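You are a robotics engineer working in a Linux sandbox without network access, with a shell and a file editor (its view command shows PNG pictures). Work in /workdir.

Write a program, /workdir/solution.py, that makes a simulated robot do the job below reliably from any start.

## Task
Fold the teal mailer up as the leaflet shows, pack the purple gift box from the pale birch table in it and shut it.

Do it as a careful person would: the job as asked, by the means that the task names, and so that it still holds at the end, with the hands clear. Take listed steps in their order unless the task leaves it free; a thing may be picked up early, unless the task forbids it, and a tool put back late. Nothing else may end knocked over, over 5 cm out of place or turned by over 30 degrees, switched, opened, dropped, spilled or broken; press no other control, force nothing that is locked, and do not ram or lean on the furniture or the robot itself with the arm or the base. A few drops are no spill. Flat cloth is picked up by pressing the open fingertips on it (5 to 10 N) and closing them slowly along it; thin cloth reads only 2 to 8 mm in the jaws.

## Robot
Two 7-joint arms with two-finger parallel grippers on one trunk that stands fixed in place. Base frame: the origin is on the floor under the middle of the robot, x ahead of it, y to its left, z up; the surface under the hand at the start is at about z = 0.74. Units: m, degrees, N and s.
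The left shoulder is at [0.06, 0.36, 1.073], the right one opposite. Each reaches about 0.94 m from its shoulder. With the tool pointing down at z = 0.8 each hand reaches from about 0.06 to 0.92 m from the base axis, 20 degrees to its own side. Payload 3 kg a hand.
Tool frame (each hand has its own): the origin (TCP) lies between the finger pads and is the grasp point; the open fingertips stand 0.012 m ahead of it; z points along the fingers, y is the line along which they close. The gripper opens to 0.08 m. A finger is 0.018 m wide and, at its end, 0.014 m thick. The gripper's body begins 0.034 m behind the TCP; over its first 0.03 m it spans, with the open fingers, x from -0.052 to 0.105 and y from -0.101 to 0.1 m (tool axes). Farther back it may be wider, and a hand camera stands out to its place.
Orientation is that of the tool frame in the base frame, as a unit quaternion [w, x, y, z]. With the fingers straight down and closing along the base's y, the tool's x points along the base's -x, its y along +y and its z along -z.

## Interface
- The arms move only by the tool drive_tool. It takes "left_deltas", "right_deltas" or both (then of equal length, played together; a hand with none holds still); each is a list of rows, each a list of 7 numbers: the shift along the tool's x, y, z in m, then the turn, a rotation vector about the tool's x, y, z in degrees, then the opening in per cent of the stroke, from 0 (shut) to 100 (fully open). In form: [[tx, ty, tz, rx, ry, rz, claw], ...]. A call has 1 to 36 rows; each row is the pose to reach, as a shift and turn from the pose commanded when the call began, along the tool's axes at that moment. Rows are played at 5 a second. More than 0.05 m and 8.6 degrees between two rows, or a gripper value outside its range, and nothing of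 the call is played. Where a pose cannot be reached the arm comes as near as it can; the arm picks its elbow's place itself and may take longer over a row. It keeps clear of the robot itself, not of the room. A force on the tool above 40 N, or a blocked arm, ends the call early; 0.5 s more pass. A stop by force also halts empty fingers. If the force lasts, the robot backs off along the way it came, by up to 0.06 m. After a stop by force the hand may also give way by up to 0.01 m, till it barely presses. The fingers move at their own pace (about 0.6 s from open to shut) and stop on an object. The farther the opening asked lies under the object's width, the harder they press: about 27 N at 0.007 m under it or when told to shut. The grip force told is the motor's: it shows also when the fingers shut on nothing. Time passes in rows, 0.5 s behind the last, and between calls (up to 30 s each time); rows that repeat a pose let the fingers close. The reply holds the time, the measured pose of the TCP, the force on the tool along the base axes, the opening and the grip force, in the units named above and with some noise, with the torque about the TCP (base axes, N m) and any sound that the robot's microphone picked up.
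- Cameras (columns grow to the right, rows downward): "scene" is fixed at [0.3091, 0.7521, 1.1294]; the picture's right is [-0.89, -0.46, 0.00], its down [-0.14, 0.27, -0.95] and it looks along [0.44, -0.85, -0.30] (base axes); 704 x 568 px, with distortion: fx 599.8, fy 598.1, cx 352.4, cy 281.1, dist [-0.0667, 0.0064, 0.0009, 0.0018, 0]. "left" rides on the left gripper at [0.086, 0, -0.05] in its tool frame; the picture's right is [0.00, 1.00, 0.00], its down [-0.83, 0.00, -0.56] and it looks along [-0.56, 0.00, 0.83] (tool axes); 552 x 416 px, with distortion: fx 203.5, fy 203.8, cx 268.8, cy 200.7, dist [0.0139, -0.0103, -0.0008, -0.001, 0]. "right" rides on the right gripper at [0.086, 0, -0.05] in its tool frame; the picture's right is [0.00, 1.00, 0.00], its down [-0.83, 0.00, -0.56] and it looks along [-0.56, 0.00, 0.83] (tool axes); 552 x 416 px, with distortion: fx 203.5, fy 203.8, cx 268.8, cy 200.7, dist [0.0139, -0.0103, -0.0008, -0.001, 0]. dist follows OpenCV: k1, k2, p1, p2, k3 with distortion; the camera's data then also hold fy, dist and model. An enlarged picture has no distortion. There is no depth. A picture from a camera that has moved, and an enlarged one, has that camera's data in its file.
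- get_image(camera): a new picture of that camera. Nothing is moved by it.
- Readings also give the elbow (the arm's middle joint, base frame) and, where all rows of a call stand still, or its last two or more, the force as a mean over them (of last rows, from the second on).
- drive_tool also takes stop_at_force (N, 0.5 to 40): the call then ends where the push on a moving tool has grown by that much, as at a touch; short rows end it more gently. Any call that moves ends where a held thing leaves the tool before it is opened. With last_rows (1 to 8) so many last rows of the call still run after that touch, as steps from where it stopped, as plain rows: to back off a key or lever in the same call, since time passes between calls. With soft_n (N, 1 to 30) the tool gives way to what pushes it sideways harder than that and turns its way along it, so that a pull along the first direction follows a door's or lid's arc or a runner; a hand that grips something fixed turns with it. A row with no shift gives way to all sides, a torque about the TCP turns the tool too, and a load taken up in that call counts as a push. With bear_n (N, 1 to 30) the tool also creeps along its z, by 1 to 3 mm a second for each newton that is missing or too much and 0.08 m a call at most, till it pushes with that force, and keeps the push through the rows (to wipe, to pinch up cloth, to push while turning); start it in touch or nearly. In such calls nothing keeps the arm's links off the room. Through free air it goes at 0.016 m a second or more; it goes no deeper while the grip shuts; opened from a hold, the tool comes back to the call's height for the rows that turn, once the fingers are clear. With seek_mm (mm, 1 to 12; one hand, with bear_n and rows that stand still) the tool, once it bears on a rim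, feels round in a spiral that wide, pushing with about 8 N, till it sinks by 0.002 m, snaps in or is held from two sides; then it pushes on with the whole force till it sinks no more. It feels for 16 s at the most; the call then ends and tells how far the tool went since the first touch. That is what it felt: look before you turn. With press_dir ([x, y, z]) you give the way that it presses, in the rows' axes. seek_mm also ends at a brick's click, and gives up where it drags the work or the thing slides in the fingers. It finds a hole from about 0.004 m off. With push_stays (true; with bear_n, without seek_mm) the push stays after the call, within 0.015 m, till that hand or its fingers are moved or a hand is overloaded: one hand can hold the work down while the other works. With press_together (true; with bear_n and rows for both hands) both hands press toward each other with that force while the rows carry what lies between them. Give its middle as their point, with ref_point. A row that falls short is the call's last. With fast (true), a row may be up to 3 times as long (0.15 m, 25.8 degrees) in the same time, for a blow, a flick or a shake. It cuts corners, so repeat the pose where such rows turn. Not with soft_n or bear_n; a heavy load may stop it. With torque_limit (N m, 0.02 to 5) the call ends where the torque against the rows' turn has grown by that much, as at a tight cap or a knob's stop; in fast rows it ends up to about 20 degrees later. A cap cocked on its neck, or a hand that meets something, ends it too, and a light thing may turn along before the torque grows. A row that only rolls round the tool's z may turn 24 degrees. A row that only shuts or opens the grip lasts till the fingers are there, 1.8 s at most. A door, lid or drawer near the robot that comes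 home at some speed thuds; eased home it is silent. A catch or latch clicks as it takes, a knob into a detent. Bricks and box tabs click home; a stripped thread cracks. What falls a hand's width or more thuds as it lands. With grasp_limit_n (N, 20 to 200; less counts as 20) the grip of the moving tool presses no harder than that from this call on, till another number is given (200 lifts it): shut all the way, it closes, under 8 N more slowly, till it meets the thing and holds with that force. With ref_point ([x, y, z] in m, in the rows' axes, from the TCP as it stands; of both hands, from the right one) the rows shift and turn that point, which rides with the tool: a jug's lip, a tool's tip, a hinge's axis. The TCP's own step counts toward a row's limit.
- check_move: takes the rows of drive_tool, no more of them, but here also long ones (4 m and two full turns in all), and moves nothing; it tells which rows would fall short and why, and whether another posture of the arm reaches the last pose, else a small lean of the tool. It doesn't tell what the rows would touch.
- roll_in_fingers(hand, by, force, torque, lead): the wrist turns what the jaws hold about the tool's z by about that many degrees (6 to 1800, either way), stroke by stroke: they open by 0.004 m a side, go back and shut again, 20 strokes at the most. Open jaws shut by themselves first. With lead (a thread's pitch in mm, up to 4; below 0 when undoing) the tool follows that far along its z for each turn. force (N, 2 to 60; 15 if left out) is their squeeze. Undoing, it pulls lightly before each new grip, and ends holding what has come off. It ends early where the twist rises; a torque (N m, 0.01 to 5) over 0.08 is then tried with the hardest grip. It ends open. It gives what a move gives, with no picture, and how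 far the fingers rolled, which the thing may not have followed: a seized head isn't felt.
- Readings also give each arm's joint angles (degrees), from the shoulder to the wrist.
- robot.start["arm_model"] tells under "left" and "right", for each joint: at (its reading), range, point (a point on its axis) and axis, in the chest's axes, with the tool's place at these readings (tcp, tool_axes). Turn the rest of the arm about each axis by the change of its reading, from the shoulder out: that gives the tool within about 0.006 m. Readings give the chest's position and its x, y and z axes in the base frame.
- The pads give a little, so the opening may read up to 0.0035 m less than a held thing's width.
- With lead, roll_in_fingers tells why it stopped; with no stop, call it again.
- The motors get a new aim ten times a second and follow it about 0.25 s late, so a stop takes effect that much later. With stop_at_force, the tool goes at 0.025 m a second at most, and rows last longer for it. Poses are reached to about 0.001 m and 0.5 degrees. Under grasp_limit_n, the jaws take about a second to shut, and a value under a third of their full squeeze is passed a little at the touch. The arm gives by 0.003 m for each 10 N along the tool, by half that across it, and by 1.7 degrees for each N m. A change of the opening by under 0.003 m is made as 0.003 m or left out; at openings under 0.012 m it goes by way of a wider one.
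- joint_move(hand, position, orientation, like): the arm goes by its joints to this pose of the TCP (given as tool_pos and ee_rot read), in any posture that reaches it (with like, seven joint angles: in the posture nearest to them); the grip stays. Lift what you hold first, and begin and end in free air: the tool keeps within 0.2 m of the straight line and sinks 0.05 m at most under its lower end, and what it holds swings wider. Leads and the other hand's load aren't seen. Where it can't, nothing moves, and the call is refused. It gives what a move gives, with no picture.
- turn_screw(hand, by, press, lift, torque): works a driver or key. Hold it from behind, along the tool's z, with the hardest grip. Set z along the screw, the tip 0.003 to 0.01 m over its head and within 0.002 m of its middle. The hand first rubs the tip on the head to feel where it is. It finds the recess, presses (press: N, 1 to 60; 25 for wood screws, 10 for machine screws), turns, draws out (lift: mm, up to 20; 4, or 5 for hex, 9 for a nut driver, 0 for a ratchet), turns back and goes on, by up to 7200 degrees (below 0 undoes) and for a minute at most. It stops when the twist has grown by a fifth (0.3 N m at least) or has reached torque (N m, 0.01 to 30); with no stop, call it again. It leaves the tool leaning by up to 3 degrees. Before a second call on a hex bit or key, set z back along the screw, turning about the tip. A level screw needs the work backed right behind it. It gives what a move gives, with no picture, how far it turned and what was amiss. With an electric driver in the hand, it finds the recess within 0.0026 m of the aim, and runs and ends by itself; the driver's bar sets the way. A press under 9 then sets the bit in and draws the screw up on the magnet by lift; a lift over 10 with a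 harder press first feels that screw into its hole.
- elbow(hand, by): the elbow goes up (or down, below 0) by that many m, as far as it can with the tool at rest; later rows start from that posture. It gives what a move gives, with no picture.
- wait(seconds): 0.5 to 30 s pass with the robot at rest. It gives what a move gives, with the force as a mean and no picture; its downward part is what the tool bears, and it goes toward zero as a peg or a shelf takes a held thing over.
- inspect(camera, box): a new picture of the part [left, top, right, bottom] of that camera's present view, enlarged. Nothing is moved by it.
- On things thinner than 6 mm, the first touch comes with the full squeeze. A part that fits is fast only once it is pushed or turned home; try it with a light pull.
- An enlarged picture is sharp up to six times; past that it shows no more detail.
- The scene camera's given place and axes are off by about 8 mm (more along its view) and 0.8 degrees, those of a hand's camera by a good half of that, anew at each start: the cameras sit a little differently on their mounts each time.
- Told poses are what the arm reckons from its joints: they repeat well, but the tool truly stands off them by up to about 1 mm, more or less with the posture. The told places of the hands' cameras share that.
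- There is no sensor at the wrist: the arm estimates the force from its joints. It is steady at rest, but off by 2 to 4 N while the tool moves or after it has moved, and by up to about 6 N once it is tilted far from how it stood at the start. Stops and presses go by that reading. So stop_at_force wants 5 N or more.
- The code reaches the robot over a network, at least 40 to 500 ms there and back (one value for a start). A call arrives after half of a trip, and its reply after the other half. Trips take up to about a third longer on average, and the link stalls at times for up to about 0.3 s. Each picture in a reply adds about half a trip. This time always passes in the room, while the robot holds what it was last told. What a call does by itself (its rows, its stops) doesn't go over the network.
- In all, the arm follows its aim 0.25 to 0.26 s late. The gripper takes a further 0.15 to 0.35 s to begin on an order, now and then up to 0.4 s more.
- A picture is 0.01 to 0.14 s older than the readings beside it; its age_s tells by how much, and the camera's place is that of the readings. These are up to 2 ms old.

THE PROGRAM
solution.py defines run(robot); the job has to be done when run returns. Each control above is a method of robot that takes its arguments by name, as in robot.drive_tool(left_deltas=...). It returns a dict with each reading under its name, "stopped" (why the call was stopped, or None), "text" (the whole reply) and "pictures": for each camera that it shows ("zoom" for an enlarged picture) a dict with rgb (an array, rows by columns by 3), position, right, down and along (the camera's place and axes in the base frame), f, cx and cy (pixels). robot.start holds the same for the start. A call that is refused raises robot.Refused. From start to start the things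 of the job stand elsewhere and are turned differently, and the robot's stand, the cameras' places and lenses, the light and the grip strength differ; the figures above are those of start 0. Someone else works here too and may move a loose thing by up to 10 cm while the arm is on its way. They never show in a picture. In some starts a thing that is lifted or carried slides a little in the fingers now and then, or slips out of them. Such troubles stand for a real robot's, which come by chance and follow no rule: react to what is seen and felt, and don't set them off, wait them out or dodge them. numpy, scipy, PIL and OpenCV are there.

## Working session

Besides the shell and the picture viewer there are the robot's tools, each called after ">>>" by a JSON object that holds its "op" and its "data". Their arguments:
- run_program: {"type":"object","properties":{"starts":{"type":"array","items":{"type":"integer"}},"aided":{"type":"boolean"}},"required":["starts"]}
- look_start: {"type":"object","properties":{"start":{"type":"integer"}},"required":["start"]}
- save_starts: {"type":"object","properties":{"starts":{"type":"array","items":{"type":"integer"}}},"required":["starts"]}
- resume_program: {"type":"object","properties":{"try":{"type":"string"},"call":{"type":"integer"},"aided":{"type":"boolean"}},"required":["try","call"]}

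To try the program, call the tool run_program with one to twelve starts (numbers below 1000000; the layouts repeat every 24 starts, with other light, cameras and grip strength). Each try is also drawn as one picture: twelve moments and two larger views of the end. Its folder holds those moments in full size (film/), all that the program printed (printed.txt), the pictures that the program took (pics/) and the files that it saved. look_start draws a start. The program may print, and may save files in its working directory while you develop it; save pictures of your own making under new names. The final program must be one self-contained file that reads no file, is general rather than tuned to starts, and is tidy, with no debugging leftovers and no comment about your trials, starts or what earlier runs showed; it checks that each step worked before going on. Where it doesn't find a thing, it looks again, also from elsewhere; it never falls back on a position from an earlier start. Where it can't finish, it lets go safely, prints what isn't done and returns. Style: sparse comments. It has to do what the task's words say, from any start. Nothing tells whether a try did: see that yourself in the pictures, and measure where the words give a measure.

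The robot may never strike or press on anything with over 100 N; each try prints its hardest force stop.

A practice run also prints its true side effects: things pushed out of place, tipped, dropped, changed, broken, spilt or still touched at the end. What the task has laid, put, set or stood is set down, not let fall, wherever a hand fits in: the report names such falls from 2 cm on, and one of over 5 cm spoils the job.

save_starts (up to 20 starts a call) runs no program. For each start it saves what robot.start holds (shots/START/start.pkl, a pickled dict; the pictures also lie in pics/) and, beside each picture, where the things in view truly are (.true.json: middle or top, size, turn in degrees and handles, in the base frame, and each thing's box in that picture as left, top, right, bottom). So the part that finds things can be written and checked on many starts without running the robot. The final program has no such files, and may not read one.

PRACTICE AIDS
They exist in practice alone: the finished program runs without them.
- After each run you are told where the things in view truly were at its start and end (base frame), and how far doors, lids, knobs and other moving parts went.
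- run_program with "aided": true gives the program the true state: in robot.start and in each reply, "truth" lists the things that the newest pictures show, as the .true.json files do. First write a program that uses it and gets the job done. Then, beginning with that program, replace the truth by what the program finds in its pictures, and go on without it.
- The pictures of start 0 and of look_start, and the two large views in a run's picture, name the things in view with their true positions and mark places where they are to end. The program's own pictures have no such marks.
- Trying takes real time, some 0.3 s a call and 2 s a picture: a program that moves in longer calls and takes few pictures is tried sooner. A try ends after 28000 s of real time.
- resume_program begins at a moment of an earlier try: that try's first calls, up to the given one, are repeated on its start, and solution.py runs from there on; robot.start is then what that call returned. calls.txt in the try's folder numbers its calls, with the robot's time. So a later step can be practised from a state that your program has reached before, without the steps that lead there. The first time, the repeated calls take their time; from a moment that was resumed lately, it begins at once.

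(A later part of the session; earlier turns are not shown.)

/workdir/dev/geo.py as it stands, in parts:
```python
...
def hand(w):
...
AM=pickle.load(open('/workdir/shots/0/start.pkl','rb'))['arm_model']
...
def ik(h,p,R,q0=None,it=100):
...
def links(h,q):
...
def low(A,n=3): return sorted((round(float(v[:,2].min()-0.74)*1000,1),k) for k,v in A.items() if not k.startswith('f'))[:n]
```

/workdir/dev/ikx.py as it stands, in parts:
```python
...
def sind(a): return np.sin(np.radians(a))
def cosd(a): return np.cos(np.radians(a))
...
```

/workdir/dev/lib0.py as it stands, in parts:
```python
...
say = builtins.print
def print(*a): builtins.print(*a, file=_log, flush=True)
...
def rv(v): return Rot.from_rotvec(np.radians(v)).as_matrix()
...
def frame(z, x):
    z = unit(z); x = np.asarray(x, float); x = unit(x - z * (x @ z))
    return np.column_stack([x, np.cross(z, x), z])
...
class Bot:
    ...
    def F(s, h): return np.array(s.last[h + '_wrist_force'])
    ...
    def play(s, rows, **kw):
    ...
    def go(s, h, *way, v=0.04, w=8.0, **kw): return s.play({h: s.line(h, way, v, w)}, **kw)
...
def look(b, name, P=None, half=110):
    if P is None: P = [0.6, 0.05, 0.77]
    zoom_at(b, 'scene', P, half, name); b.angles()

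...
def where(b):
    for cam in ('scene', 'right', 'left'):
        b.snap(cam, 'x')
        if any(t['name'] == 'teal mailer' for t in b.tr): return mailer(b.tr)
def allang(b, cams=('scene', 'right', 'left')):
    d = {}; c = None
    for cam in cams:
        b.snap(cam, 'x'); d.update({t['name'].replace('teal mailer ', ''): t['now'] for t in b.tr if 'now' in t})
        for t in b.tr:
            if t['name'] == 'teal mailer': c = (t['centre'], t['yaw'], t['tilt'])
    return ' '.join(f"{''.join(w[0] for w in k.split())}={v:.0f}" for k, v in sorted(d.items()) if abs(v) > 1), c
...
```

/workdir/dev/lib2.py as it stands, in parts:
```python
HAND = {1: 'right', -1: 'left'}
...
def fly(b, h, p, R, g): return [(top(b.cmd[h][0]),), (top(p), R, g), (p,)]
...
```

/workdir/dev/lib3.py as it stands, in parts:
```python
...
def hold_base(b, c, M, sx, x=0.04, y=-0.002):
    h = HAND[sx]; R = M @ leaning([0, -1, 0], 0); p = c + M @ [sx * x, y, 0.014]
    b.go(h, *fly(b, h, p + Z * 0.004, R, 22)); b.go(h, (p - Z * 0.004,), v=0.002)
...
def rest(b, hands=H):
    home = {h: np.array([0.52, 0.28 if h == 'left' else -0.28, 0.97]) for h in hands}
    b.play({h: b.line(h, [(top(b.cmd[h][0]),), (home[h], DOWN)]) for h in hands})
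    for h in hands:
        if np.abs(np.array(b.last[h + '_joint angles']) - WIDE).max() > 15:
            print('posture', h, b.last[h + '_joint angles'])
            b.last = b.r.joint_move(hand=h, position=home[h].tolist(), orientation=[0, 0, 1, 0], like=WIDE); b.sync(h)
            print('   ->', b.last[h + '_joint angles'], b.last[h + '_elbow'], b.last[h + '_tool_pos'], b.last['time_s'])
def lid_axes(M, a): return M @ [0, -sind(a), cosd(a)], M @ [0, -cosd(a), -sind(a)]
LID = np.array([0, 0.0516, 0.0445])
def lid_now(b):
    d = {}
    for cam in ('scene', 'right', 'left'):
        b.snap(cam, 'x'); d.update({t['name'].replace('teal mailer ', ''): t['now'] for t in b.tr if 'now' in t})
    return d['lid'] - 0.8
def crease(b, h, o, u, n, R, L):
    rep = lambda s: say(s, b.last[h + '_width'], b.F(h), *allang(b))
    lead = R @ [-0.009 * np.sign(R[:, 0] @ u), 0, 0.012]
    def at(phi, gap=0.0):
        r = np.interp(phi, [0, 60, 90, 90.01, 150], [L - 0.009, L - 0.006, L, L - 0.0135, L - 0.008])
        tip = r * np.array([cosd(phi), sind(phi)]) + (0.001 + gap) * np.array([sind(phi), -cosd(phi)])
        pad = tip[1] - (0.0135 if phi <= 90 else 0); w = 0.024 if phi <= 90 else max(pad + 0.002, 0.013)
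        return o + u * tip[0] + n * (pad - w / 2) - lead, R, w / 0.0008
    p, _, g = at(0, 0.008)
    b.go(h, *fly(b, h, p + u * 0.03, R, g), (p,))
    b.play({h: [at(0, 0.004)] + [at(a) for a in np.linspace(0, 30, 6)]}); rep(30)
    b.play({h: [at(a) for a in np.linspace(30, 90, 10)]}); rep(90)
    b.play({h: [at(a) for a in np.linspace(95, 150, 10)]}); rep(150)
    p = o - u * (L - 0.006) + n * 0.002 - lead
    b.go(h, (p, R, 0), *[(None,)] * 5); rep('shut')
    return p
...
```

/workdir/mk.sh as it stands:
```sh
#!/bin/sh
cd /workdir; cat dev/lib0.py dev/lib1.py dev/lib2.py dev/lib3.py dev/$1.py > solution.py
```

View /workdir/tmp/m.png

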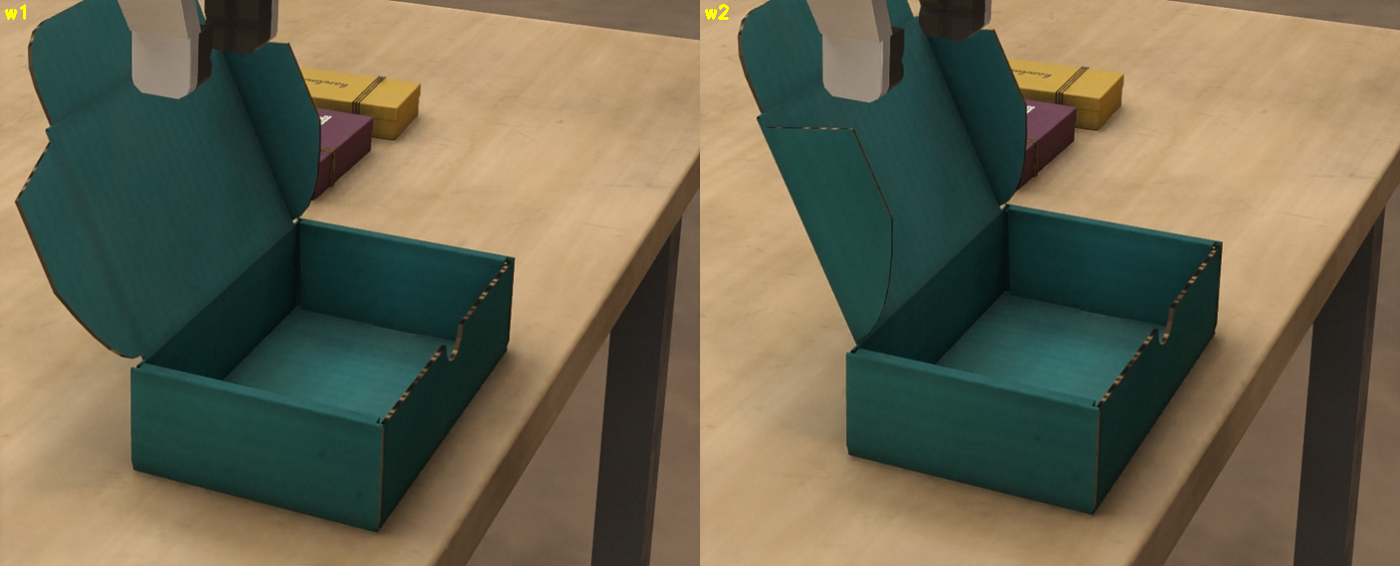

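```bash
cd /workdir && python3 - <<'E'
import json,glob
for s in range(0,24,1):
    t=json.load(open(f'shots/{s}/pics/000_scene.true.json')) if glob.glob(f'shots/{s}/pics/000_scene.true.json') else None
    if t is None: print(s, glob.glob(f'shots/{s}/*')); break
    L=t if isinstance(t,list) else t.get('things',t)
    if s==0: print([x for x in L if 'gift' in x['name']])
    print(s,[(x['centre'][:2],x['yaw'],x['size']) for x in L if x['name']=='gift box' and x['centre'][1]<0.1])
E
cat > dev/lib4.py <<'E'
def lid_side(c, M, sx, a, g=0, out=0.0, x=0.0815, s=0.066, lean=68):
    e, n = lid_axes(M, a); u = M @ [sx, 0, 0]
    return c + M @ LID + u * (x + out) + e * s, frame(-u * sind(lean) - e * cosd(lean), u), g
def let_go(b, h, u, n):
    p, R = b.cmd[h]
    b.go(h, (p + n * 0.015, R, 50), (p + n * 0.02 + u * 0.02, R, 60), (p + n * 0.02 + u * 0.06,), v=0.005)
def fold_lid(b, c, M, a):
    ex = M @ [1, 0, 0]; o = c + M @ LID
    b.go('left', *fly(b, 'left', *lid_side(c, M, -1, a, 60, 0.06)), lid_side(c, M, -1, a, 60)); b.go('left', lid_side(c, M, -1, a), *[(None,)] * 5); say('lid', b.last['left_width'], b.F('left'))
    b.play({'left': [lid_side(c, M, -1, t) for t in np.linspace(a, 0, 8)]}); say('up', b.F('left'), *allang(b))
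    e, n = lid_axes(M, 0)
    crease(b, 'right', o + ex * 0.078 + e * 0.058, ex, n, frame(-ex * sind(65) - e * cosd(65), ex), 0.035)
    b.go('left', lid_side(c, M, -1, 0, 40), *[(None,)] * 3, lid_side(c, M, -1, 0, 40, 0.06))
    crease(b, 'left', o - ex * 0.078 + e * 0.058, -ex, n, frame(ex * sind(65) - e * cosd(65), -ex), 0.035)
    let_go(b, 'right', ex, n)
    crease(b, 'right', o + e * 0.0995 + ex * 0.005, e, n, frame(-e * cosd(8) - ex * sind(8), ex), 0.038)
    let_go(b, 'right', e, n); say('free', *allang(b))
    let_go(b, 'left', -ex, n); say('free', *allang(b))
E
cat > dev/e27.py <<'E'
def main(robot):
    b = Bot(robot); c, M = where(b); a = lid_now(b)
    fold_lid(b, c, M, a); rest(b); look(b, 'w0', c + Z * 0.06, 110); say(*allang(b))
E
sed -i 's#dev/lib3.py#dev/lib3.py dev/lib4.py#' mk.sh
sed -i 's/b.go(h, \*fly(b, h, p + u \* 0.03, R, g), (p,))/b.go(h, *(fly(b, h, p + u * 0.03, R, g) if np.linalg.norm(b.cmd[h][0] - p) > 0.075 else [(p + u * 0.03, R, g)]), (p,))/; s/rep = lambda s: say(s, b.last\[h + ._width.\], b.F(h), \*allang(b))$/rep = lambda s: say(s, b.last[h + "_width"], b.F(h), " ".join(w for w in allang(b)[0].split() if w.split("=")[0] in ("l","llw","rlw","tf")), where(b)[0][:2])/' dev/lib3.py; ./mk.sh e27; grep -n "rep = " dev/lib3.py; cat runs/043_start0/printed.txt | head -20
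```

```text
[{'name': 'gift box', 'centre': [0.67, -0.192, 0.75], 'size': [0.089, 0.051, 0.021], 'yaw': -89.0, 'tilt': 0, 'foot_top_z': [0.74, 0.761], 'box': [389, 294, 435, 324]}, {'name': 'gift box', 'centre': [0.69, -0.28, 0.75], 'size': [0.089, 0.051, 0.021], 'yaw': 3.0, 'tilt': 0, 'foot_top_z': [0.74, 0.761], 'box': [393, 281, 446, 305]}, {'name': 'gift box', 'centre': [0.69, 0.4, 0.75], 'size': [0.089, 0.051, 0.021], 'yaw': 5.0, 'tilt': 0, 'foot_top_z': [0.74, 0.761], 'box': [113, 458, 221, 528]}]
0 [([0.67, -0.192], -89.0, [0.089, 0.051, 0.021]), ([0.69, -0.28], 3.0, [0.089, 0.051, 0.021])]
1 [([0.746, -0.054], -58.0, [0.089, 0.051, 0.021]), ([0.79, -0.18], 3.0, [0.089, 0.051, 0.021])]
2 [([0.714, -0.098], -50.0, [0.089, 0.051, 0.021])]
3 [([0.688, -0.11], 160.0, [0.089, 0.051, 0.021]), ([0.74, -0.28], 3.0, [0.089, 0.051, 0.021])]
4 [([0.699, -0.107], -55.0, [0.089, 0.051, 0.021]), ([0.69, -0.28], 3.0, [0.089, 0.051, 0.021])]
5 [([0.748, -0.186], 98.0, [0.089, 0.051, 0.021]), ([0.69, -0.33], 3.0, [0.089, 0.051, 0.021])]
6 [([0.568, -0.061], -17.0, [0.089, 0.051, 0.021]), ([0.69, -0.13], 3.0, [0.089, 0.051, 0.021])]
7 [([0.599, -0.23], -176.0, [0.089, 0.051, 0.021]), ([0.74, -0.33], 3.0, [0.089, 0.051, 0.021])]
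8 [([0.809, -0.132], -174.0, [0.089, 0.051, 0.021]), ([0.84, -0.23], 3.0, [0.089, 0.051, 0.021])]
9 [([0.635, -0.076], -76.0, [0.089, 0.051, 0.021]), ([0.74, -0.18], 3.0, [0.089, 0.051, 0.021])]
10 [([0.815, -0.001], -89.0, [0.089, 0.051, 0.021]), ([0.74, -0.18], 3.0, [0.089, 0.051, 0.021])]
11 [([0.64, -0.297], 82.0, [0.089, 0.051, 0.021]), ([0.74, -0.33], 3.0, [0.089, 0.051, 0.021])]
12 [([0.713, -0.206], -157.0, [0.089, 0.051, 0.021]), ([0.69, -0.33], 3.0, [0.089, 0.051, 0.021])]
13 [([0.664, -0.166], 49.0, [0.089, 0.051, 0.021]), ([0.74, -0.33], 3.0, [0.089, 0.051, 0.021])]
14 [([0.723, -0.081], -123.0, [0.089, 0.051, 0.021]), ([0.74, -0.23], 3.0, [0.089, 0.051, 0.021])]
15 [([0.691, -0.023], 144.0, [0.089, 0.051, 0.021]), ([0.74, -0.13], 3.0, [0.089, 0.051, 0.021])]
16 [([0.767, -0.185], -88.0, [0.089, 0.051, 0.021]), ([0.74, -0.28], 3.0, [0.089, 0.051, 0.021])]
17 [([0.627, -0.122], 35.0, [0.089, 0.051, 0.021]), ([0.69, -0.28], 3.0, [0.089, 0.051, 0.021])]
18 [([0.692, -0.066], -36.0, [0.089, 0.051, 0.021]), ([0.69, -0.18], 3.0, [0.089, 0.051, 0.021])]
19 [([0.604, -0.027], 128.0, [0.089, 0.051, 0.021]), ([0.69, -0.18], 3.0, [0.089, 0.051, 0.021])]
20 [([0.573, -0.083], -140.0, [0.089, 0.051, 0.021]), ([0.69, -0.23], 3.0, [0.089, 0.051, 0.021])]
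21 [([0.685, -0.158], -94.0, [0.089, 0.051, 0.021]), ([0.69, -0.28], 3.0, [0.089, 0.051, 0.021])]
22 [([0.712, -0.061], 170.0, [0.089, 0.051, 0.021]), ([0.79, -0.18], 3.0, [0.089, 0.051, 0.021])]
23 [([0.609, -0.098], 49.0, [0.089, 0.051, 0.021]), ([0.69, -0.23], 3.0, [0.089, 0.051, 0.021])]
25:    rep = lambda s: say(s, b.last[h + '_width'], b.F(h), *allang(b, (h,)))
59:    rep = lambda s: say(s, b.last[h + "_width"], b.F(h), " ".join(w for w in allang(b)[0].split() if w.split("=")[0] in ("l","llw","rlw","tf")), where(b)[0][:2])
lid 0.0019 [0.9 0.7 2.4] bw=89 fw=90 lbe=89 liw=92 low=89 lwt=87 l=-26 riw=89 row=89 rwt=90 tf=1 ([0.557, 0.059, 0.743], -90.0, 2)
up [0.7 1.2 1.1] bw=91 fw=90 lbe=89 liw=92 low=89 lwt=87 row=89 rwt=90 tf=1 ([0.56, 0.058, 0.741], -90.0, 0)
30 0.0233 [ 5.4 -0.2  2.7] bw=91 fw=90 lbe=89 liw=92 llw=5 low=89 lwt=87 riw=89 row=89 rwt=90 tf=15 ([0.555, 0.062, 0.741], -94.0, 0)
90 0.0237 [3.7 0.5 5.1] bw=91 fw=90 llw=6 low=89 lwt=87 riw=89 row=89 rwt=90 tf=90 ([0.554, 0.063, 0.741], -95.0, 0)
150 0.0178 [-1.1  0.9  3.4] bw=90 fw=90 lfe=89 liw=92 llw=-2 low=89 lwt=87 riw=89 row=89 rwt=90 tf=149 ([0.563, 0.057, 0.741], -88.0, 0)
shut 0.0056 [-1.6 -2.3  2.3] bw=90 fw=90 lfe=89 liw=92 low=89 lwt=87 riw=89 row=89 rwt=90 tf=172 ([0.562, 0.058, 0.741], -89.0, 0)
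free bw=90 fw=90 lfe=89 liw=92 low=89 lwt=87 riw=89 row=89 rwt=90 tf=95 ([0.561, 0.058, 0.741], -90.0, 0)
30 0.0233 [ 2.2 -0.8 -1.9] bw=90 fw=90 lbe=89 lfe=89 liw=92 low=89 lwt=87 l=5 rbe=89 riw=89 rlw=11 row=89 rwt=90 tf=121 ([0.563, 0.066, 0.741], -91.0, 0)
90 0.0233 [ 1.8 -1.8 -2.3] bw=90 fw=90 lfe=89 liw=92 low=89 lwt=87 l=4 rbe=89 riw=89 rlw=71 row=89 rwt=90 tf=121 ([0.563, 0.066, 0.741], -91.0, 0)
150 0.0137 [-0.6 -3.1 -2.1] bw=90 fw=90 lfe=89 liw=92 low=89 lwt=87 l=-3 rbe=89 riw=89 rlw=134 row=89 rwt=90 tf=95 ([0.563, 0.066, 0.741], -91.0, 0)
shut 0.0033 [-0.7 -2.4 -1.6] bw=90 fw=90 lfe=89 liw=92 low=89 lwt=87 l=-1 rbe=89 riw=89 rlw=172 row=89 rwt=90 tf=95 ([0.565, 0.067, 0.741], -92.0, 0)
free bw=91 fw=90 lfe=89 liw=92 low=89 lwt=87 l=-2 rbe=89 riw=89 rlw=95 row=89 rwt=90 tf=95 ([0.564, 0.065, 0.741], -93.0, 0)
ABORT stopped in row 12 (right hand): the force on the tool passed its limit at 40 N (the readings are from after the stop) (hand on the other arm); the commanded pose is now the measured one
```

>>> {"op": "resume_program", "data": {"try": "040_start0", "call": 281, "aided": true}}

```text
start 0: the program crashed; ended at 480 s after 77 calls; force stops 0; side effects: po box on the floor; picture: runs/044_start0/film.png
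truly, at the start (base frame, m): teal mailer middle [0.604, 0.042, 0.741], turned -89.0 degrees; gift box middle [0.67, -0.192, 0.75], turned -89.0 degrees; teal mailer inside top [0.608, 0.042, 0.742], turned -89.0 degrees; gift box middle [0.69, -0.28, 0.75], turned 3.0 degrees; teal mailer left inner wall middle [0.602, 0.198, 0.741], turned to 0.0 degrees (shut 90.0, open 0.0); teal mailer left wall top middle [0.602, 0.174, 0.741], turned to 0.0 degrees (shut 90.0, open 0.0); teal mailer right inner wall middle [0.605, -0.114, 0.741], turned to 0.0 degrees (shut 90.0, open 0.0); teal mailer left outer wall middle [0.603, 0.15, 0.741], turned to -0.0 degrees (shut 90.0, open 0.0); teal mailer right wall top middle [0.605, -0.091, 0.741], turned to 0.0 degrees (shut 90.0, open 0.0); teal mailer left back ear middle [0.674, 0.147, 0.741], turned to 0.0 degrees (shut 90.0, open 0.0); teal mailer left front ear middle [0.531, 0.146, 0.741], turned to -0.0 degrees (shut 90.0, open 0.0); teal mailer right outer wall middle [0.605, -0.066, 0.741], turned to -0.0 degrees (shut 90.0, open 0.0); gift box middle [0.69, 0.4, 0.75], turned 5.0 degrees; teal mailer right front ear middle [0.533, -0.064, 0.741], turned to -0.0 degrees (shut 90.0, open 0.0); teal mailer right back ear middle [0.676, -0.063, 0.741], turned to 0.0 degrees (shut 90.0, open 0.0); teal mailer left lid wing middle [0.75, 0.136, 0.741], turned to 0.0 degrees (shut 90.0, open 0.0)
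truly, at the end (base frame, m): gift box middle [0.67, -0.192, 0.75], turned -89.0 degrees; gift box middle [0.69, 0.4, 0.75], turned 5.0 degrees; gift box middle [0.69, -0.28, 0.75], turned 3.0 degrees; leaflet middle [1.018, 0.134, 0.873], turned -86.0 degrees
truly, parts that move: teal mailer left inner wall turns from 90 (shut) to 0 (open) degrees: 0 at the start, 0 to 91.7 on the way, 91.7 at the end; teal mailer left wall top turns from 90 (shut) to 0 (open) degrees: 0 at the start, 0 to 87.4 on the way, 87.4 at the end; teal mailer right inner wall turns from 90 (shut) to 0 (open) degrees: 0 at the start, 0 to 89.4 on the way, 89.4 at the end; teal mailer left outer wall turns from 90 (shut) to 0 (open) degrees: -0 at the start, -0 to 89.4 on the way, 89.4 at the end; teal mailer right wall top turns from 90 (shut) to 0 (open) degrees: 0 at the start, 0 to 89.7 on the way, 89.7 at the end; teal mailer left back ear turns from 90 (shut) to 0 (open) degrees: 0 at the start, 0 to 89.4 on the way, 89.4 at the end; teal mailer left front ear turns from 90 (shut) to 0 (open) degrees: -0 at the start, -0 to -0 on the way, -0 at the end; teal mailer right outer wall turns from 90 (shut) to 0 (open) degrees: -0 at the start, -0 to 89.4 on the way, 89.4 at the end
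lid 0.0019 [1.1 2.3 3.6]
up [1.2 1.7 0.7] bw=91 fw=90 lbe=89 liw=92 low=89 lwt=87 riw=89 row=89 rwt=90 tf=1 ([0.559, 0.059, 0.741], -90.0, 0)
30 0.0241 [ 1.4 -2.  -1.2] llw=4 rlw=4 tf=1 [0.555 0.062]
90 0.0237 [ 1.9 -3.1 -1.2] llw=14 l=-2 rlw=8 tf=1 [0.543 0.071]
150 0.0159 [ -3.3 -14.5   0.2] llw=14 l=-3 rlw=18 tf=1 [0.546 0.077]
shut 0.0 [ 0.1 -5.3 -1.7] llw=10 l=-2 rlw=60 tf=1 [0.549 0.068]
30 0.0241 [2.  2.3 0.3] llw=6 l=-12 rlw=82 tf=1 [0.528 0.057]
90 0.0241 [0.9 2.3 1.5] llw=5 l=-12 rlw=64 [0.497 0.056]
150 0.0181 [-1.1  3.8  0.4] llw=8 l=-12 rlw=103 [0.503 0.033]
shut 0.0 [-0.6  4.1  1.6] llw=41 l=-13 rlw=96 [0.496 0.037]
30 0.0241 [ 0.4 -1.1 -0.5] llw=24 l=-14 rlw=55 [0.478 0.049]
90 0.0241 [ 0.7 -0.3  1.3] llw=23 l=-13 rlw=55 [0.478 0.049]
150 0.0174 [ 1.4 -1.2  8.9] llw=24 l=-32 rlw=55 tf=54 [0.477 0.049]
Traceback (most recent call last):
  File "solution.py", line 85, in run
    try: main(robot)
         ~~~~^^^^^^^
  File "solution.py", line 355, in main
    fold_lid(b, c, M, a); rest(b); look(b, 'w0', c + Z * 0.06, 110); say(*allang(b))
    ~~~~~~~~^^^^^^^^^^^^
  File "solution.py", line 350, in fold_lid
    crease(b, 'right', o + e * 0.0995 + ex * 0.005, e, n, frame(-e * cosd(8) - ex * sind(8), ex), 0.038)
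    ~~~~~~^^^^^^^^^^^^^^^^^^^^^^^^^^^^^^^^^^^^^^^^^^^^^^^^^^^^^^^^^^^^^^^^^^^^^^^^^^^^^^^^^^^^^^^^^^^^^^
  File "solution.py", line 318, in crease
    b.go(h, (p, R, 0), *[(None,)] * 5); rep('shut')
                                        ~~~^^^^^^^^
  File "solution.py", line 305, in <lambda>
    rep = lambda s: say(s, b.last[h + "_width"], b.F(h), " ".join(w for w in allang(b)[0].split() if w.split("=")[0] in ("l","llw","rlw","tf")), where(b)[0][:2])
                                                                                                                                                 ~~~~~~~~^^^
TypeError: 'NoneType' object is not subscriptable
```

```bash
cd /workdir && cat > dev/lib4.py <<'E'
def short(b, keys=("l", "llw", "rlw", "tf")):
    a, c = allang(b)
    return " ".join(w for w in a.split() if w.split("=")[0] in keys), c
def crease(b, h, o, u, n, R, L, near=False):
    rep = lambda s: say(s, b.last[h + '_width'], b.F(h), *short(b))
    lead = R @ [-0.009 * np.sign(R[:, 0] @ u), 0, 0.012]
    def at(uu, pad, w): return o + u * uu + n * (pad - w / 2) - lead, R, w / 0.0008
    k = L / 0.035; w = 0.034; T = 0.0135
    p, _, g = at(L - 0.010, -0.011 - T, w)
    b.go(h, *([(p + u * 0.03, R, g)] if near else fly(b, h, p + u * 0.03, R, g)), (None,), (p,)); rep('at')
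    b.go(h, at(L - 0.010, -0.004 - T, w), at(L - 0.010, 0.016 * k - T, w), at(0.018 * k, 0.031 * k - T, w), v=0.004); rep('fw')
    b.go(h, at(0.008, L + 0.003 - T, w), at(0, L + 0.002 - T, w), v=0.004); rep(90)
    rows = []
    for phi in np.linspace(95, 150, 10):
        r = np.interp(phi, [90, 150], [L - 0.0115, L - 0.008]); pad = r * sind(phi) + 0.001
        rows.append(at(r * cosd(phi), pad, pad + np.interp(phi, [100, 140], [0.0105, 0.002])))
    b.play({h: rows}); rep(150)
    b.go(h, at(-(L - 0.006), 0.002, 0), *[(None,)] * 5); rep('shut')
def let_go(b, h, u, n):
    p, R = b.cmd[h]
    b.go(h, (p + n * 0.015, R, 50), (p + n * 0.02 + u * 0.02, R, 60), (p + n * 0.02 + u * 0.06,), v=0.005)
def wing(b, c, M, sx, a):
    h = HAND[sx]; e, n = lid_axes(M, a); u = M @ [sx, 0, 0]
    crease(b, h, c + M @ (LID + [sx * 0.078, 0, 0]) + e * 0.055, u, n, frame(-u * sind(66) - e * cosd(66), u), 0.035)
def roll_lid(b, h, c, M, a0, a1):
    p, R = b.cmd[h]; o = c + M @ LID; ex = M @ [1, 0, 0]
    b.play({h: [(o + rv(ex * t) @ (p - o), rv(ex * t) @ R, 0) for t in np.linspace(0, a1 - a0, 9)]})
E
cat > dev/e27.py <<'E'
def main(robot):
    b = Bot(robot)
    for sx in (1, -1):
        c, M = where(b); a = lid_now(b); say(*short(b))
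        hold_base(b, c, M, -sx, x=0.03, y=-0.022); say('hold', b.F(HAND[-sx]), *short(b)); c, M = where(b)
        wing(b, c, M, sx, a); e, n = lid_axes(M, a)
        if sx == 1: let_go(b, 'right', M @ [1, 0, 0], n); rest(b)
    rest(b, ['right']); roll_lid(b, 'left', c, M, a, 0); say('up', b.F('left'), *short(b)); look(b, 'w0', c + Z * 0.06, 110)
    e, n = lid_axes(M, 0); ex = M @ [1, 0, 0]
    crease(b, 'right', c + M @ LID + e * 0.0995 - ex * 0.012, e, n, frame(-e * cosd(8) - ex * sind(8), ex), 0.038)
    look(b, 'w1', c + Z * 0.06, 110)
    let_go(b, 'right', e, n); say('free', *short(b)); roll_lid(b, 'left', c, M, 0, -20); say('back', *short(b)); e, n = lid_axes(M, -20)
    let_go(b, 'left', -ex, n); rest(b); say('free', *allang(b)); look(b, 'w2', c + Z * 0.06, 110)
E
./mk.sh e27
```

```text
(no output)
```

>>> {"op": "resume_program", "data": {"try": "040_start0", "call": 281, "aided": true}}

```text
start 0: the program ran to its end; ended at 422 s after 14 calls; force stops 1, the hardest at 40 N; side effects: po box is still touched; po purple is still touched; picture: runs/045_start0/film.png
truly, at the start (base frame, m): teal mailer middle [0.604, 0.042, 0.741], turned -89.0 degrees; gift box middle [0.67, -0.192, 0.75], turned -89.0 degrees; teal mailer inside top [0.608, 0.042, 0.742], turned -89.0 degrees; gift box middle [0.69, -0.28, 0.75], turned 3.0 degrees; teal mailer left inner wall middle [0.602, 0.198, 0.741], turned to 0.0 degrees (shut 90.0, open 0.0); teal mailer left wall top middle [0.602, 0.174, 0.741], turned to 0.0 degrees (shut 90.0, open 0.0); teal mailer right inner wall middle [0.605, -0.114, 0.741], turned to 0.0 degrees (shut 90.0, open 0.0); teal mailer left outer wall middle [0.603, 0.15, 0.741], turned to -0.0 degrees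 (shut 90.0, open 0.0); teal mailer right wall top middle [0.605, -0.091, 0.741], turned to 0.0 degrees (shut 90.0, open 0.0); teal mailer left back ear middle [0.674, 0.147, 0.741], turned to 0.0 degrees (shut 90.0, open 0.0); teal mailer left front ear middle [0.531, 0.146, 0.741], turned to -0.0 degrees (shut 90.0, open 0.0); teal mailer right outer wall middle [0.605, -0.066, 0.741], turned to -0.0 degrees (shut 90.0, open 0.0); gift box middle [0.69, 0.4, 0.75], turned 5.0 degrees; teal mailer right front ear middle [0.533, -0.064, 0.741], turned to -0.0 degrees (shut 90.0, open 0.0); teal mailer right back ear middle [0.676, -0.063, 0.741], turned to 0.0 degrees (shut 90.0, open 0.0); teal mailer left lid wing middle [0.75, 0.136, 0.741], turned to 0.0 degrees (shut 90.0, open 0.0)
truly, at the end (base frame, m): teal mailer middle [0.558, 0.06, 0.741], turned -90.0 degrees; gift box middle [0.669, -0.192, 0.75], turned -89.0 degrees; teal mailer front wall middle [0.507, 0.06, 0.763], turned to 90.0 degrees (shut 90.0, open 0.0); teal mailer left front ear middle [0.529, 0.143, 0.761], turned to 89.4 degrees (shut 90.0, open 0.0); teal mailer left inner wall middle [0.558, 0.14, 0.764], turned to 91.7 degrees (shut 90.0, open 0.0); teal mailer left outer wall middle [0.558, 0.146, 0.763], turned to 89.4 degrees (shut 90.0, open 0.0); teal mailer left wall top middle [0.558, 0.143, 0.785], turned to 87.4 degrees (shut 90.0, open 0.0); teal mailer right lid wing middle [0.634, -0.034, 0.831], turned to 0.0 degrees (shut 90.0, open 0.0); teal mailer back wall middle [0.609, 0.059, 0.763], turned to 89.3 degrees (shut 90.0, open 0.0); teal mailer right inner wall middle [0.558, -0.021, 0.764], turned to 89.4 degrees (shut 90.0, open 0.0); teal mailer right outer wall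 middle [0.558, -0.027, 0.763], turned to 89.4 degrees (shut 90.0, open 0.0); teal mailer right wall top middle [0.558, -0.024, 0.785], turned to 89.7 degrees (shut 90.0, open 0.0); teal mailer lid middle [0.633, 0.059, 0.829], turned to -27.8 degrees (shut 90.0, open 0.0); teal mailer left lid wing middle [0.635, 0.153, 0.831], turned to -1.1 degrees (shut 90.0, open 0.0); teal mailer tuck flap middle [0.666, 0.059, 0.89], turned to 1.3 degrees (shut 90.0, open 0.0); gift box middle [0.69, 0.4, 0.75], turned 5.0 degrees
truly, parts that move: teal mailer left inner wall turns from 90 (shut) to 0 (open) degrees: 0 at the start, 0 to 91.7 on the way, 91.7 at the end; teal mailer left wall top turns from 90 (shut) to 0 (open) degrees: 0 at the start, 0 to 87.4 on the way, 87.4 at the end; teal mailer right inner wall turns from 90 (shut) to 0 (open) degrees: 0 at the start, 0 to 89.4 on the way, 89.4 at the end; teal mailer left outer wall turns from 90 (shut) to 0 (open) degrees: -0 at the start, -0 to 89.4 on the way, 89.4 at the end; teal mailer right wall top turns from 90 (shut) to 0 (open) degrees: 0 at the start, 0 to 89.7 on the way, 89.7 at the end; teal mailer left back ear turns from 90 (shut) to 0 (open) degrees: 0 at the start, 0 to 89.4 on the way, 89.4 at the end; teal mailer left front ear turns from 90 (shut) to 0 (open) degrees: -0 at the start, -0 to 89.4 on the way, 89.4 at the end; teal mailer right outer wall turns from 90 (shut) to 0 (open) degrees: -0 at the start, -0 to 89.4 on the way, 89.4 at the end
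llw=-1 l=-28 tf=1 ([0.558, 0.06, 0.741], -90.0, 0)
hold [-3.6  4.2 11.3] llw=-1 l=-28 tf=1 ([0.558, 0.06, 0.741], -90.0, 0)
ABORT stopped in row 19 (right hand): the force on the tool passed its limit at 40 N (the readings are from after the stop); the commanded pose is now the measured one
```

```bash
cd /workdir && cat dev/ikx.py && cat > tmp/t.py <<'E'
import sys; sys.path.insert(0,'dev')
from geo import *
sind=lambda a:np.sin(np.radians(a)); cosd=lambda a:np.cos(np.radians(a))
WIDE=[-83,51,98,137,-57,68,50]
print(AM['left']['range'],AM['right']['range'])
M=rv([0,0,-90])
def track(h,poses):
    p0=np.array([0.52,0.28 if h=='left' else -0.28,0.97]);R0=frame([0,0,-1],[-1,0,0]); q=WIDE
    for p,R in poses:
        d=Rot.from_matrix(R0.T@R).as_rotvec()
        for t in np.linspace(0,1,12): q,e,m=ik(h,p0+(p-p0)*t,R0@Rot.from_rotvec(t*d).as_matrix(),q,it=14)
        p0,R0=p,R
    return q,e,m
for xc in (0.52,0.6,0.665):
  for sx,h in ((1,'right'),(-1,'left')):
    for cam in (1,-1):
      for a in (-28,):
        c=np.array([xc,0.02,0.74]); e=M@[0,-sind(a),cosd(a)]; u=M@[sx,0,0]
        R=frame(-u*sind(66)-e*cosd(66),u*cam); P=c+M@[sx*0.078,0.0516,0.0445]+e*0.05+u*0.025-R[:,2]*0.012
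        q,er,m=track(h,[(np.array([P[0],P[1],0.97]),R),(P,R)])
        W={k:v@R.T+P for k,v in hand(0.03).items()}; W.update(links(h,q))
        print(xc,h,cam,q.round(),round(er,4),round(m),low(W))
E
python3 tmp/t.py; grep -n "^#" runs/040_start0/log.txt | sed -n '8,14p' | cut -c1-330
```

```text
import sys; sys.path.insert(0,'/workdir/dev')
from geo import *
Z=np.array([0,0,1.])
def sind(a): return np.sin(np.radians(a))
def cosd(a): return np.cos(np.radians(a))
def leaning(l, lean):
    l = unit(l); return frame(-Z * cosd(lean) - l * sind(lean), l)
def rod(a,t):
    K=np.zeros(a.shape[:-1]+(3,3)); K[...,0,1]=-a[...,2];K[...,0,2]=a[...,1];K[...,1,0]=a[...,2];K[...,1,2]=-a[...,0];K[...,2,0]=-a[...,1];K[...,2,1]=a[...,0]
    return np.eye(3)+np.sin(t)[...,None,None]*K+(1-np.cos(t))[...,None,None]*K@K
def fkb(h,Q):
    m=AM[h]; n=len(Q); R=np.tile(np.eye(3),(n,1,1)); t=np.zeros((n,3)); pts=[];axs=[]
    for i in range(7):
        a=R@unit(m['axis'][i]); p=R@np.array(m['point'][i])+t; pts.append(p+CH); axs.append(a)
        G=rod(a,np.radians(Q[:,i]-m['at'][i])); R=G@R; t=np.einsum('nij,nj->ni',G,t-p)+p
    Rt=Rot.from_matrix(np.array(m['tool_axes']).T).as_matrix()
    return R@np.array(m['tcp'])+t+CH, R@Rt, np.stack(pts,1), np.stack(axs,1)
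def sols(h,p,R,n=600,seed=0):
    rg=np.array(AM[h]['range']); Q=np.random.default_rng(seed).uniform(rg[:,0],rg[:,1],(n,7)); Q[:,1]=abs(Q[:,1]); Q[:,0]*=0.6; Q[:,2]*=0.7
    for k in range(45):
        pp,RR,pts,axs=fkb(h,Q); e=np.c_[p-pp,0.3*Rot.from_matrix(R@RR.transpose(0,2,1)).as_rotvec()]
        J=np.concatenate([np.cross(axs,pp[:,None]-pts),0.3*axs],2).transpose(0,2,1); nn=np.linalg.norm(e,axis=1)
        e*=np.minimum(1,0.15/np.maximum(nn,1e-9))[:,None]
        dq=J.transpose(0,2,1)@np.linalg.solve(J@J.transpose(0,2,1)+1e-4*np.eye(6),e[...,None])
        Q=np.clip(Q+np.degrees(dq[...,0]),rg[:,0],rg[:,1])
    ok=(nn<5e-4)&(abs(Q[:,0])<120)&(abs(Q[:,2])<130); Q=Q[ok]; E=pts[ok,3]; mg=np.minimum(Q-rg[:,0],rg[:,1]-Q).min(1)
    return Q,E,mg
def show(h,p,R,k=6,sep=35):
    Q,E,mg=sols(h,np.asarray(p,float),R); keep=[]
    for i in np.argsort(-mg):
        if all(np.abs(Q[i]-Q[j]).max()>sep for j in keep): keep.append(i)
    for i in keep[:k]: print('  ',round(mg[i]),Q[i].round(0).astype(int),E[i].round(2))
[[-164.0, 164.0], [-99.0, 99.0], [-164.0, 164.0], [6.0, 174.0], [-164.0, 164.0], [-33.0, 179.0], [-209.0, 119.0]] [[-164.0, 164.0], [-99.0, 99.0], [-164.0, 164.0], [6.0, 174.0], [-164.0, 164.0], [-33.0, 179.0], [-209.0, 119.0]]
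0.52 right 1 [-46.  70.  62. 115.  16.  38. -87.] 0.0 29 [(20.6, 'cam'), (40.1, 'stalk'), (45.1, 'body')]
0.52 right -1 [-17.  44.  30. 111.  61.  58.  68.] 0.0 51 [(45.1, 'body'), (58.1, 'blk'), (68.9, 'cable')]
0.52 left 1 [-50.  69.  61. 116.  16.  42. -88.] 0.0 30 [(20.6, 'cam'), (39.7, 'stalk'), (45.1, 'body')]
0.52 left -1 [-21.  44.  30. 112.  58.  60.  67.] 0.0 52 [(45.1, 'body'), (56.1, 'pilot'), (58.1, 'blk')]
0.6 right 1 [-33.  68.  54.  95.  25.  50. -89.] 0.0 31 [(20.6, 'cam'), (40.1, 'stalk'), (45.1, 'body')]
0.6 right -1 [-8. 52. 21. 92. 60. 66. 75.] 0.0 44 [(45.1, 'body'), (58.1, 'blk'), (68.9, 'cable')]
0.6 left 1 [-37.  67.  53.  96.  24.  53. -90.] 0.0 32 [(20.6, 'cam'), (39.7, 'stalk'), (45.1, 'body')]
0.6 left -1 [-12.  51.  21.  93.  57.  68.  74.] 0.0 45 [(45.1, 'body'), (56.1, 'pilot'), (58.1, 'blk')]
0.665 right 1 [-21.  71.  44.  74.  30.  61. -88.] 0.0 28 [(20.6, 'cam'), (40.1, 'stalk'), (45.1, 'body')]
0.665 right -1 [-2. 62. 14. 72. 60. 73. 82.] 0.0 37 [(45.1, 'body'), (58.1, 'blk'), (68.9, 'cable')]
0.665 left 1 [-25.  70.  44.  75.  29.  64. -89.] 0.0 29 [(20.6, 'cam'), (39.7, 'stalk'), (45.1, 'body')]
0.665 left -1 [-5. 61. 14. 73. 58. 75. 81.] 0.0 38 [(45.1, 'body'), (56.1, 'pilot'), (58.1, 'blk')]
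8:#8 t=421.3  r p=[ 0.6663 -0.0595  0.8162] err=[ 0.1 -0.8  0. ] ang=[-0.2 -0.1 -0.1] F=[-1.4 -0.6 -2.1] M=[-0.04, -0.01, -0.09] w=0.0241 g=0.0 q=[-39  86  66  96  -5  43 -71] e=[ 0.35 -0.5   1.06]
9:#9 t=423.3  r p=[ 0.6481 -0.0579  0.8269] err=[ 1.1 -0.9  0.2] ang=[-0.2 -0.1 -0.1] F=[ 1.9 -0.2 -2.2] M=[-0.01, 0.13, 0.2] w=0.0241 g=0.0 q=[-41  84  67 101  -5  41 -71] e=[ 0.35 -0.51  1.07]
10:#10 t=426.9  r p=[ 0.6285 -0.0355  0.8374] err=[ 1.  -1.8  0.1] ang=[-0.1 -0.1  0. ] F=[ 0.5 -4.6 -2.2] M=[0.07, -0.02, 0.09] w=0.0241 g=0.1 q=[-41  83  67 105  -4  37 -69] e=[ 0.35 -0.51  1.08]
11:#11 t=430.7  r p=[ 0.631  -0.0107  0.8353] err=[ 0.5 -0.9 -0.4] ang=[ 0.  -0.2  0. ] F=[-1.  -2.6 -1.2] M=[-0.1, 0.15, 0.13] w=0.0163 g=0.6 q=[-38  84  68 103  -4  36 -69] e=[ 0.36 -0.49  1.08]
12:#12 t=433.5  r p=[ 0.6349 -0.0064  0.8334] err=[ 0.8 -2.7 -0.3] ang=[ 0.2 -0.3  0.3] F=[ 0.1 -4.9 -1. ] M=[0.0, 0.04, 0.37] w=0.003 g=26.8 q=[-36  84  68 102  -4  36 -69] e=[ 0.36 -0.49  1.07]
13:#13 t=438.3  r p=[ 0.6169 -0.0642  0.8434] err=[ 0.3 -0.5  0.2] ang=[ 0.1 -0.1 -0.3] F=[-0.6  0.6 -1.8] M=[-0.08, 0.12, 0.12] w=0.0481 g=0.1 q=[-46  81  68 110  -4  37 -70] e=[ 0.34 -0.54  1.09]
14:#14 t=443.2  l p=[0.5197 0.2808 0.9706] err=[-0.3  0.8  0.6] ang=[ 0.2 -0.1 -0.3] F=[-1.1  0.9 -1.8] M=[0.0, -0.25, 0.19] w=0.0318 g=0.0 q=[-85  45  98 137 -52  63  47] e=[0.16 0.57 1.31] r p=[ 0.5199 -0.2803  0.9704] err=[-0.1 -0.3  0.4] ang=[-0.1 -0.3 -0.3] F=[ 0.5  1.2 -0.3] M=[-0.38, 0.24, 0.11] w=0.0481 g=0.0 q=[-109   1
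```

```bash
cd /workdir && sed -i 's/e \* 0.055, u, n, frame(-u \* sind(66) - e \* cosd(66), u), 0.035)/e * (0.05 if sx > 0 else 0.055), u, n, frame(-u * sind(66) - e * cosd(66), -sx * u), 0.035)/' dev/lib4.py && ./mk.sh e27 && grep -n "sind(66)" solution.py
```

```text
358:    crease(b, h, c + M @ (LID + [sx * 0.078, 0, 0]) + e * (0.05 if sx > 0 else 0.055), u, n, frame(-u * sind(66) - e * cosd(66), -sx * u), 0.035)
```

>>> {"op": "resume_program", "data": {"try": "040_start0", "call": 281, "aided": true}}

```text
start 0: the program ran to its end; ended at 465 s after 54 calls; force stops 1, the hardest at 40 N; side effects: po box is still touched; po box left dust is still touched; picture: runs/046_start0/film.png
truly, at the start (base frame, m): teal mailer middle [0.604, 0.042, 0.741], turned -89.0 degrees; gift box middle [0.67, -0.192, 0.75], turned -89.0 degrees; teal mailer inside top [0.608, 0.042, 0.742], turned -89.0 degrees; gift box middle [0.69, -0.28, 0.75], turned 3.0 degrees; teal mailer left inner wall middle [0.602, 0.198, 0.741], turned to 0.0 degrees (shut 90.0, open 0.0); teal mailer left wall top middle [0.602, 0.174, 0.741], turned to 0.0 degrees (shut 90.0, open 0.0); teal mailer right inner wall middle [0.605, -0.114, 0.741], turned to 0.0 degrees (shut 90.0, open 0.0); teal mailer left outer wall middle [0.603, 0.15, 0.741], turned to -0.0 degrees (shut 90.0, open 0.0); teal mailer right wall top middle [0.605, -0.091, 0.741], turned to 0.0 degrees (shut 90.0, open 0.0); teal mailer left back ear middle [0.674, 0.147, 0.741], turned to 0.0 degrees (shut 90.0, open 0.0); teal mailer left front ear middle [0.531, 0.146, 0.741], turned to -0.0 degrees (shut 90.0, open 0.0); teal mailer right outer wall middle [0.605, -0.066, 0.741],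 turned to -0.0 degrees (shut 90.0, open 0.0); gift box middle [0.69, 0.4, 0.75], turned 5.0 degrees; teal mailer right front ear middle [0.533, -0.064, 0.741], turned to -0.0 degrees (shut 90.0, open 0.0); teal mailer right back ear middle [0.676, -0.063, 0.741], turned to 0.0 degrees (shut 90.0, open 0.0); teal mailer left lid wing middle [0.75, 0.136, 0.741], turned to 0.0 degrees (shut 90.0, open 0.0)
truly, at the end (base frame, m): teal mailer middle [0.55, 0.058, 0.741], turned -86.0 degrees; gift box middle [0.67, -0.192, 0.75], turned -89.0 degrees; teal mailer left lid wing middle [0.611, 0.155, 0.834], turned to 1.3 degrees (shut 90.0, open 0.0); teal mailer front wall middle [0.499, 0.054, 0.763], turned to 90.0 degrees (shut 90.0, open 0.0); teal mailer right inner wall middle [0.556, -0.023, 0.764], turned to 89.4 degrees (shut 90.0, open 0.0); teal mailer right front ear middle [0.527, -0.028, 0.761], turned to 89.4 degrees (shut 90.0, open 0.0); teal mailer right outer wall middle [0.557, -0.028, 0.763], turned to 89.4 degrees (shut 90.0, open 0.0); teal mailer right wall top middle [0.556, -0.026, 0.785], turned to 89.7 degrees (shut 90.0, open 0.0); teal mailer back wall middle [0.601, 0.061, 0.763], turned to 91.1 degrees (shut 90.0, open 0.0); teal mailer left inner wall middle [0.545, 0.138, 0.764], turned to 91.7 degrees (shut 90.0, open 0.0); teal mailer left wall top middle [0.544, 0.141, 0.785], turned to 87.4 degrees (shut 90.0, open 0.0); teal mailer left outer wall middle [0.544, 0.143, 0.763], turned to 89.4 degrees (shut 90.0, open 0.0); teal mailer lid middle [0.617, 0.062, 0.832], turned to -21.0 degrees (shut 90.0, open 0.0); teal mailer tuck flap middle [0.64, 0.064, 0.897], turned to 1.2 degrees (shut 90.0, open 0.0); gift box middle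 [0.69, 0.4, 0.75], turned 5.0 degrees; gift box middle [0.69, -0.28, 0.75], turned 3.0 degrees
truly, parts that move: teal mailer left inner wall turns from 90 (shut) to 0 (open) degrees: 0 at the start, 0 to 91.7 on the way, 91.7 at the end; teal mailer left wall top turns from 90 (shut) to 0 (open) degrees: 0 at the start, 0 to 87.4 on the way, 87.4 at the end; teal mailer right inner wall turns from 90 (shut) to 0 (open) degrees: 0 at the start, 0 to 89.4 on the way, 89.4 at the end; teal mailer left outer wall turns from 90 (shut) to 0 (open) degrees: -0 at the start, -0 to 89.4 on the way, 89.4 at the end; teal mailer right wall top turns from 90 (shut) to 0 (open) degrees: 0 at the start, 0 to 89.7 on the way, 89.7 at the end; teal mailer left back ear turns from 90 (shut) to 0 (open) degrees: 0 at the start, 0 to 89.4 on the way, 89.4 at the end; teal mailer left front ear turns from 90 (shut) to 0 (open) degrees: -0 at the start, -0 to 89.4 on the way, 89.4 at the end; teal mailer right outer wall turns from 90 (shut) to 0 (open) degrees: -0 at the start, -0 to 89.4 on the way, 89.4 at the end
llw=-1 l=-28 tf=1 ([0.558, 0.06, 0.741], -90.0, 0)
hold [-4.8  3.9 11.6] llw=-1 l=-28 tf=1 ([0.558, 0.06, 0.741], -90.0, 0)
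at 0.034 [-1.  -0.8 -1.1] llw=-1 l=-28 tf=1 ([0.558, 0.06, 0.741], -90.0, 0)
fw 0.0337 [ 1.8 -2.7 -3.3] llw=-1 l=-12 rlw=34 tf=1 ([0.558, 0.06, 0.741], -90.0, 0)
90 0.034 [ 0.  -2.  -0.5] llw=-1 l=-16 rlw=88 tf=1 ([0.558, 0.06, 0.741], -90.0, 0)
150 0.0159 [-1.  -3.3 -0.7] llw=-1 l=-31 rlw=149 tf=1 ([0.558, 0.06, 0.741], -90.0, 0)
shut 0.0048 [-2.  -0.3  1.8] llw=-1 l=-28 rlw=172 tf=1 ([0.558, 0.06, 0.741], -90.0, 0)
llw=-1 l=-28 rlw=96 tf=1 ([0.558, 0.059, 0.741], -90.0, 0)
hold [-1.2 -3.9  9.5] llw=-1 l=-28 rlw=96 tf=1 ([0.558, 0.059, 0.741], -90.0, 0)
at 0.034 [-0.9  1.8 -0.3] llw=-1 l=-28 rlw=96 tf=1 ([0.558, 0.06, 0.741], -90.0, 0)
ABORT stopped in row 11 (right hand): the force on the tool passed its limit at 40 N (the readings are from after the stop); the commanded pose is now the measured one
```

```bash
cd /workdir && ls runs/046_start0/film; tail -5 runs/046_start0/log.txt | cut -c1-400
```

```text
00_410s.png
01_410s.png
02_411s.png
03_417s.png
04_423s.png
05_427s.png
06_434s.png
07_437s.png
08_448s.png
09_455s.png
10_455s.png
11_465s.png
#10 t=453.0  r p=[0.5348 0.0296 0.7579] err=[-1.2  0.6 -0.1] ang=[-0.1  0.1  0.1] F=[0.1 0.  0.5] M=[-0.26, 0.1, 0.2] w=0.0181 g=0.0 q=[-11  62  54 105 -66  52  77] e=[ 0.37 -0.35  1.18]
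#11 t=454.4  r p=[0.5351 0.0295 0.754 ] err=[-0.9  0.5  4. ] ang=[-0.1 -0.   0.1] F=[-1.2 -3.9  9.5] M=[-0.05, 0.22, 0.22] w=0.0178 g=0.0 q=[-11  62  54 105 -67  51  77] e=[ 0.37 -0.35  1.18]
#12 t=461.1  l p=[0.6719 0.1777 0.8102] err=[0.9 1.1 0.7] ang=[ 0.  -0.2  0. ] F=[-0.9  1.8 -0.3] M=[0.16, -0.14, 0.06] w=0.034 g=0.0 q=[-50  84  64  96  -4  53 -76] e=[0.32 0.56 1.07]
#13 t=464.7  l p=[0.6432 0.1758 0.8264] err=[ 8.9  6.2 -3.5] ang=[ 0.  -0.2  0. ] F=[0.3 0.5 0.9] M=[0.19, -0.08, -0.13] w=0.034 g=0.0 q=[-55  81  65 105  -3  50 -76] e=[0.31 0.57 1.09]
   > stopped in row 11 (right hand): the force on the tool passed its limit at 40 N (the readings are from after the stop); the commanded pose is now the measured one
```

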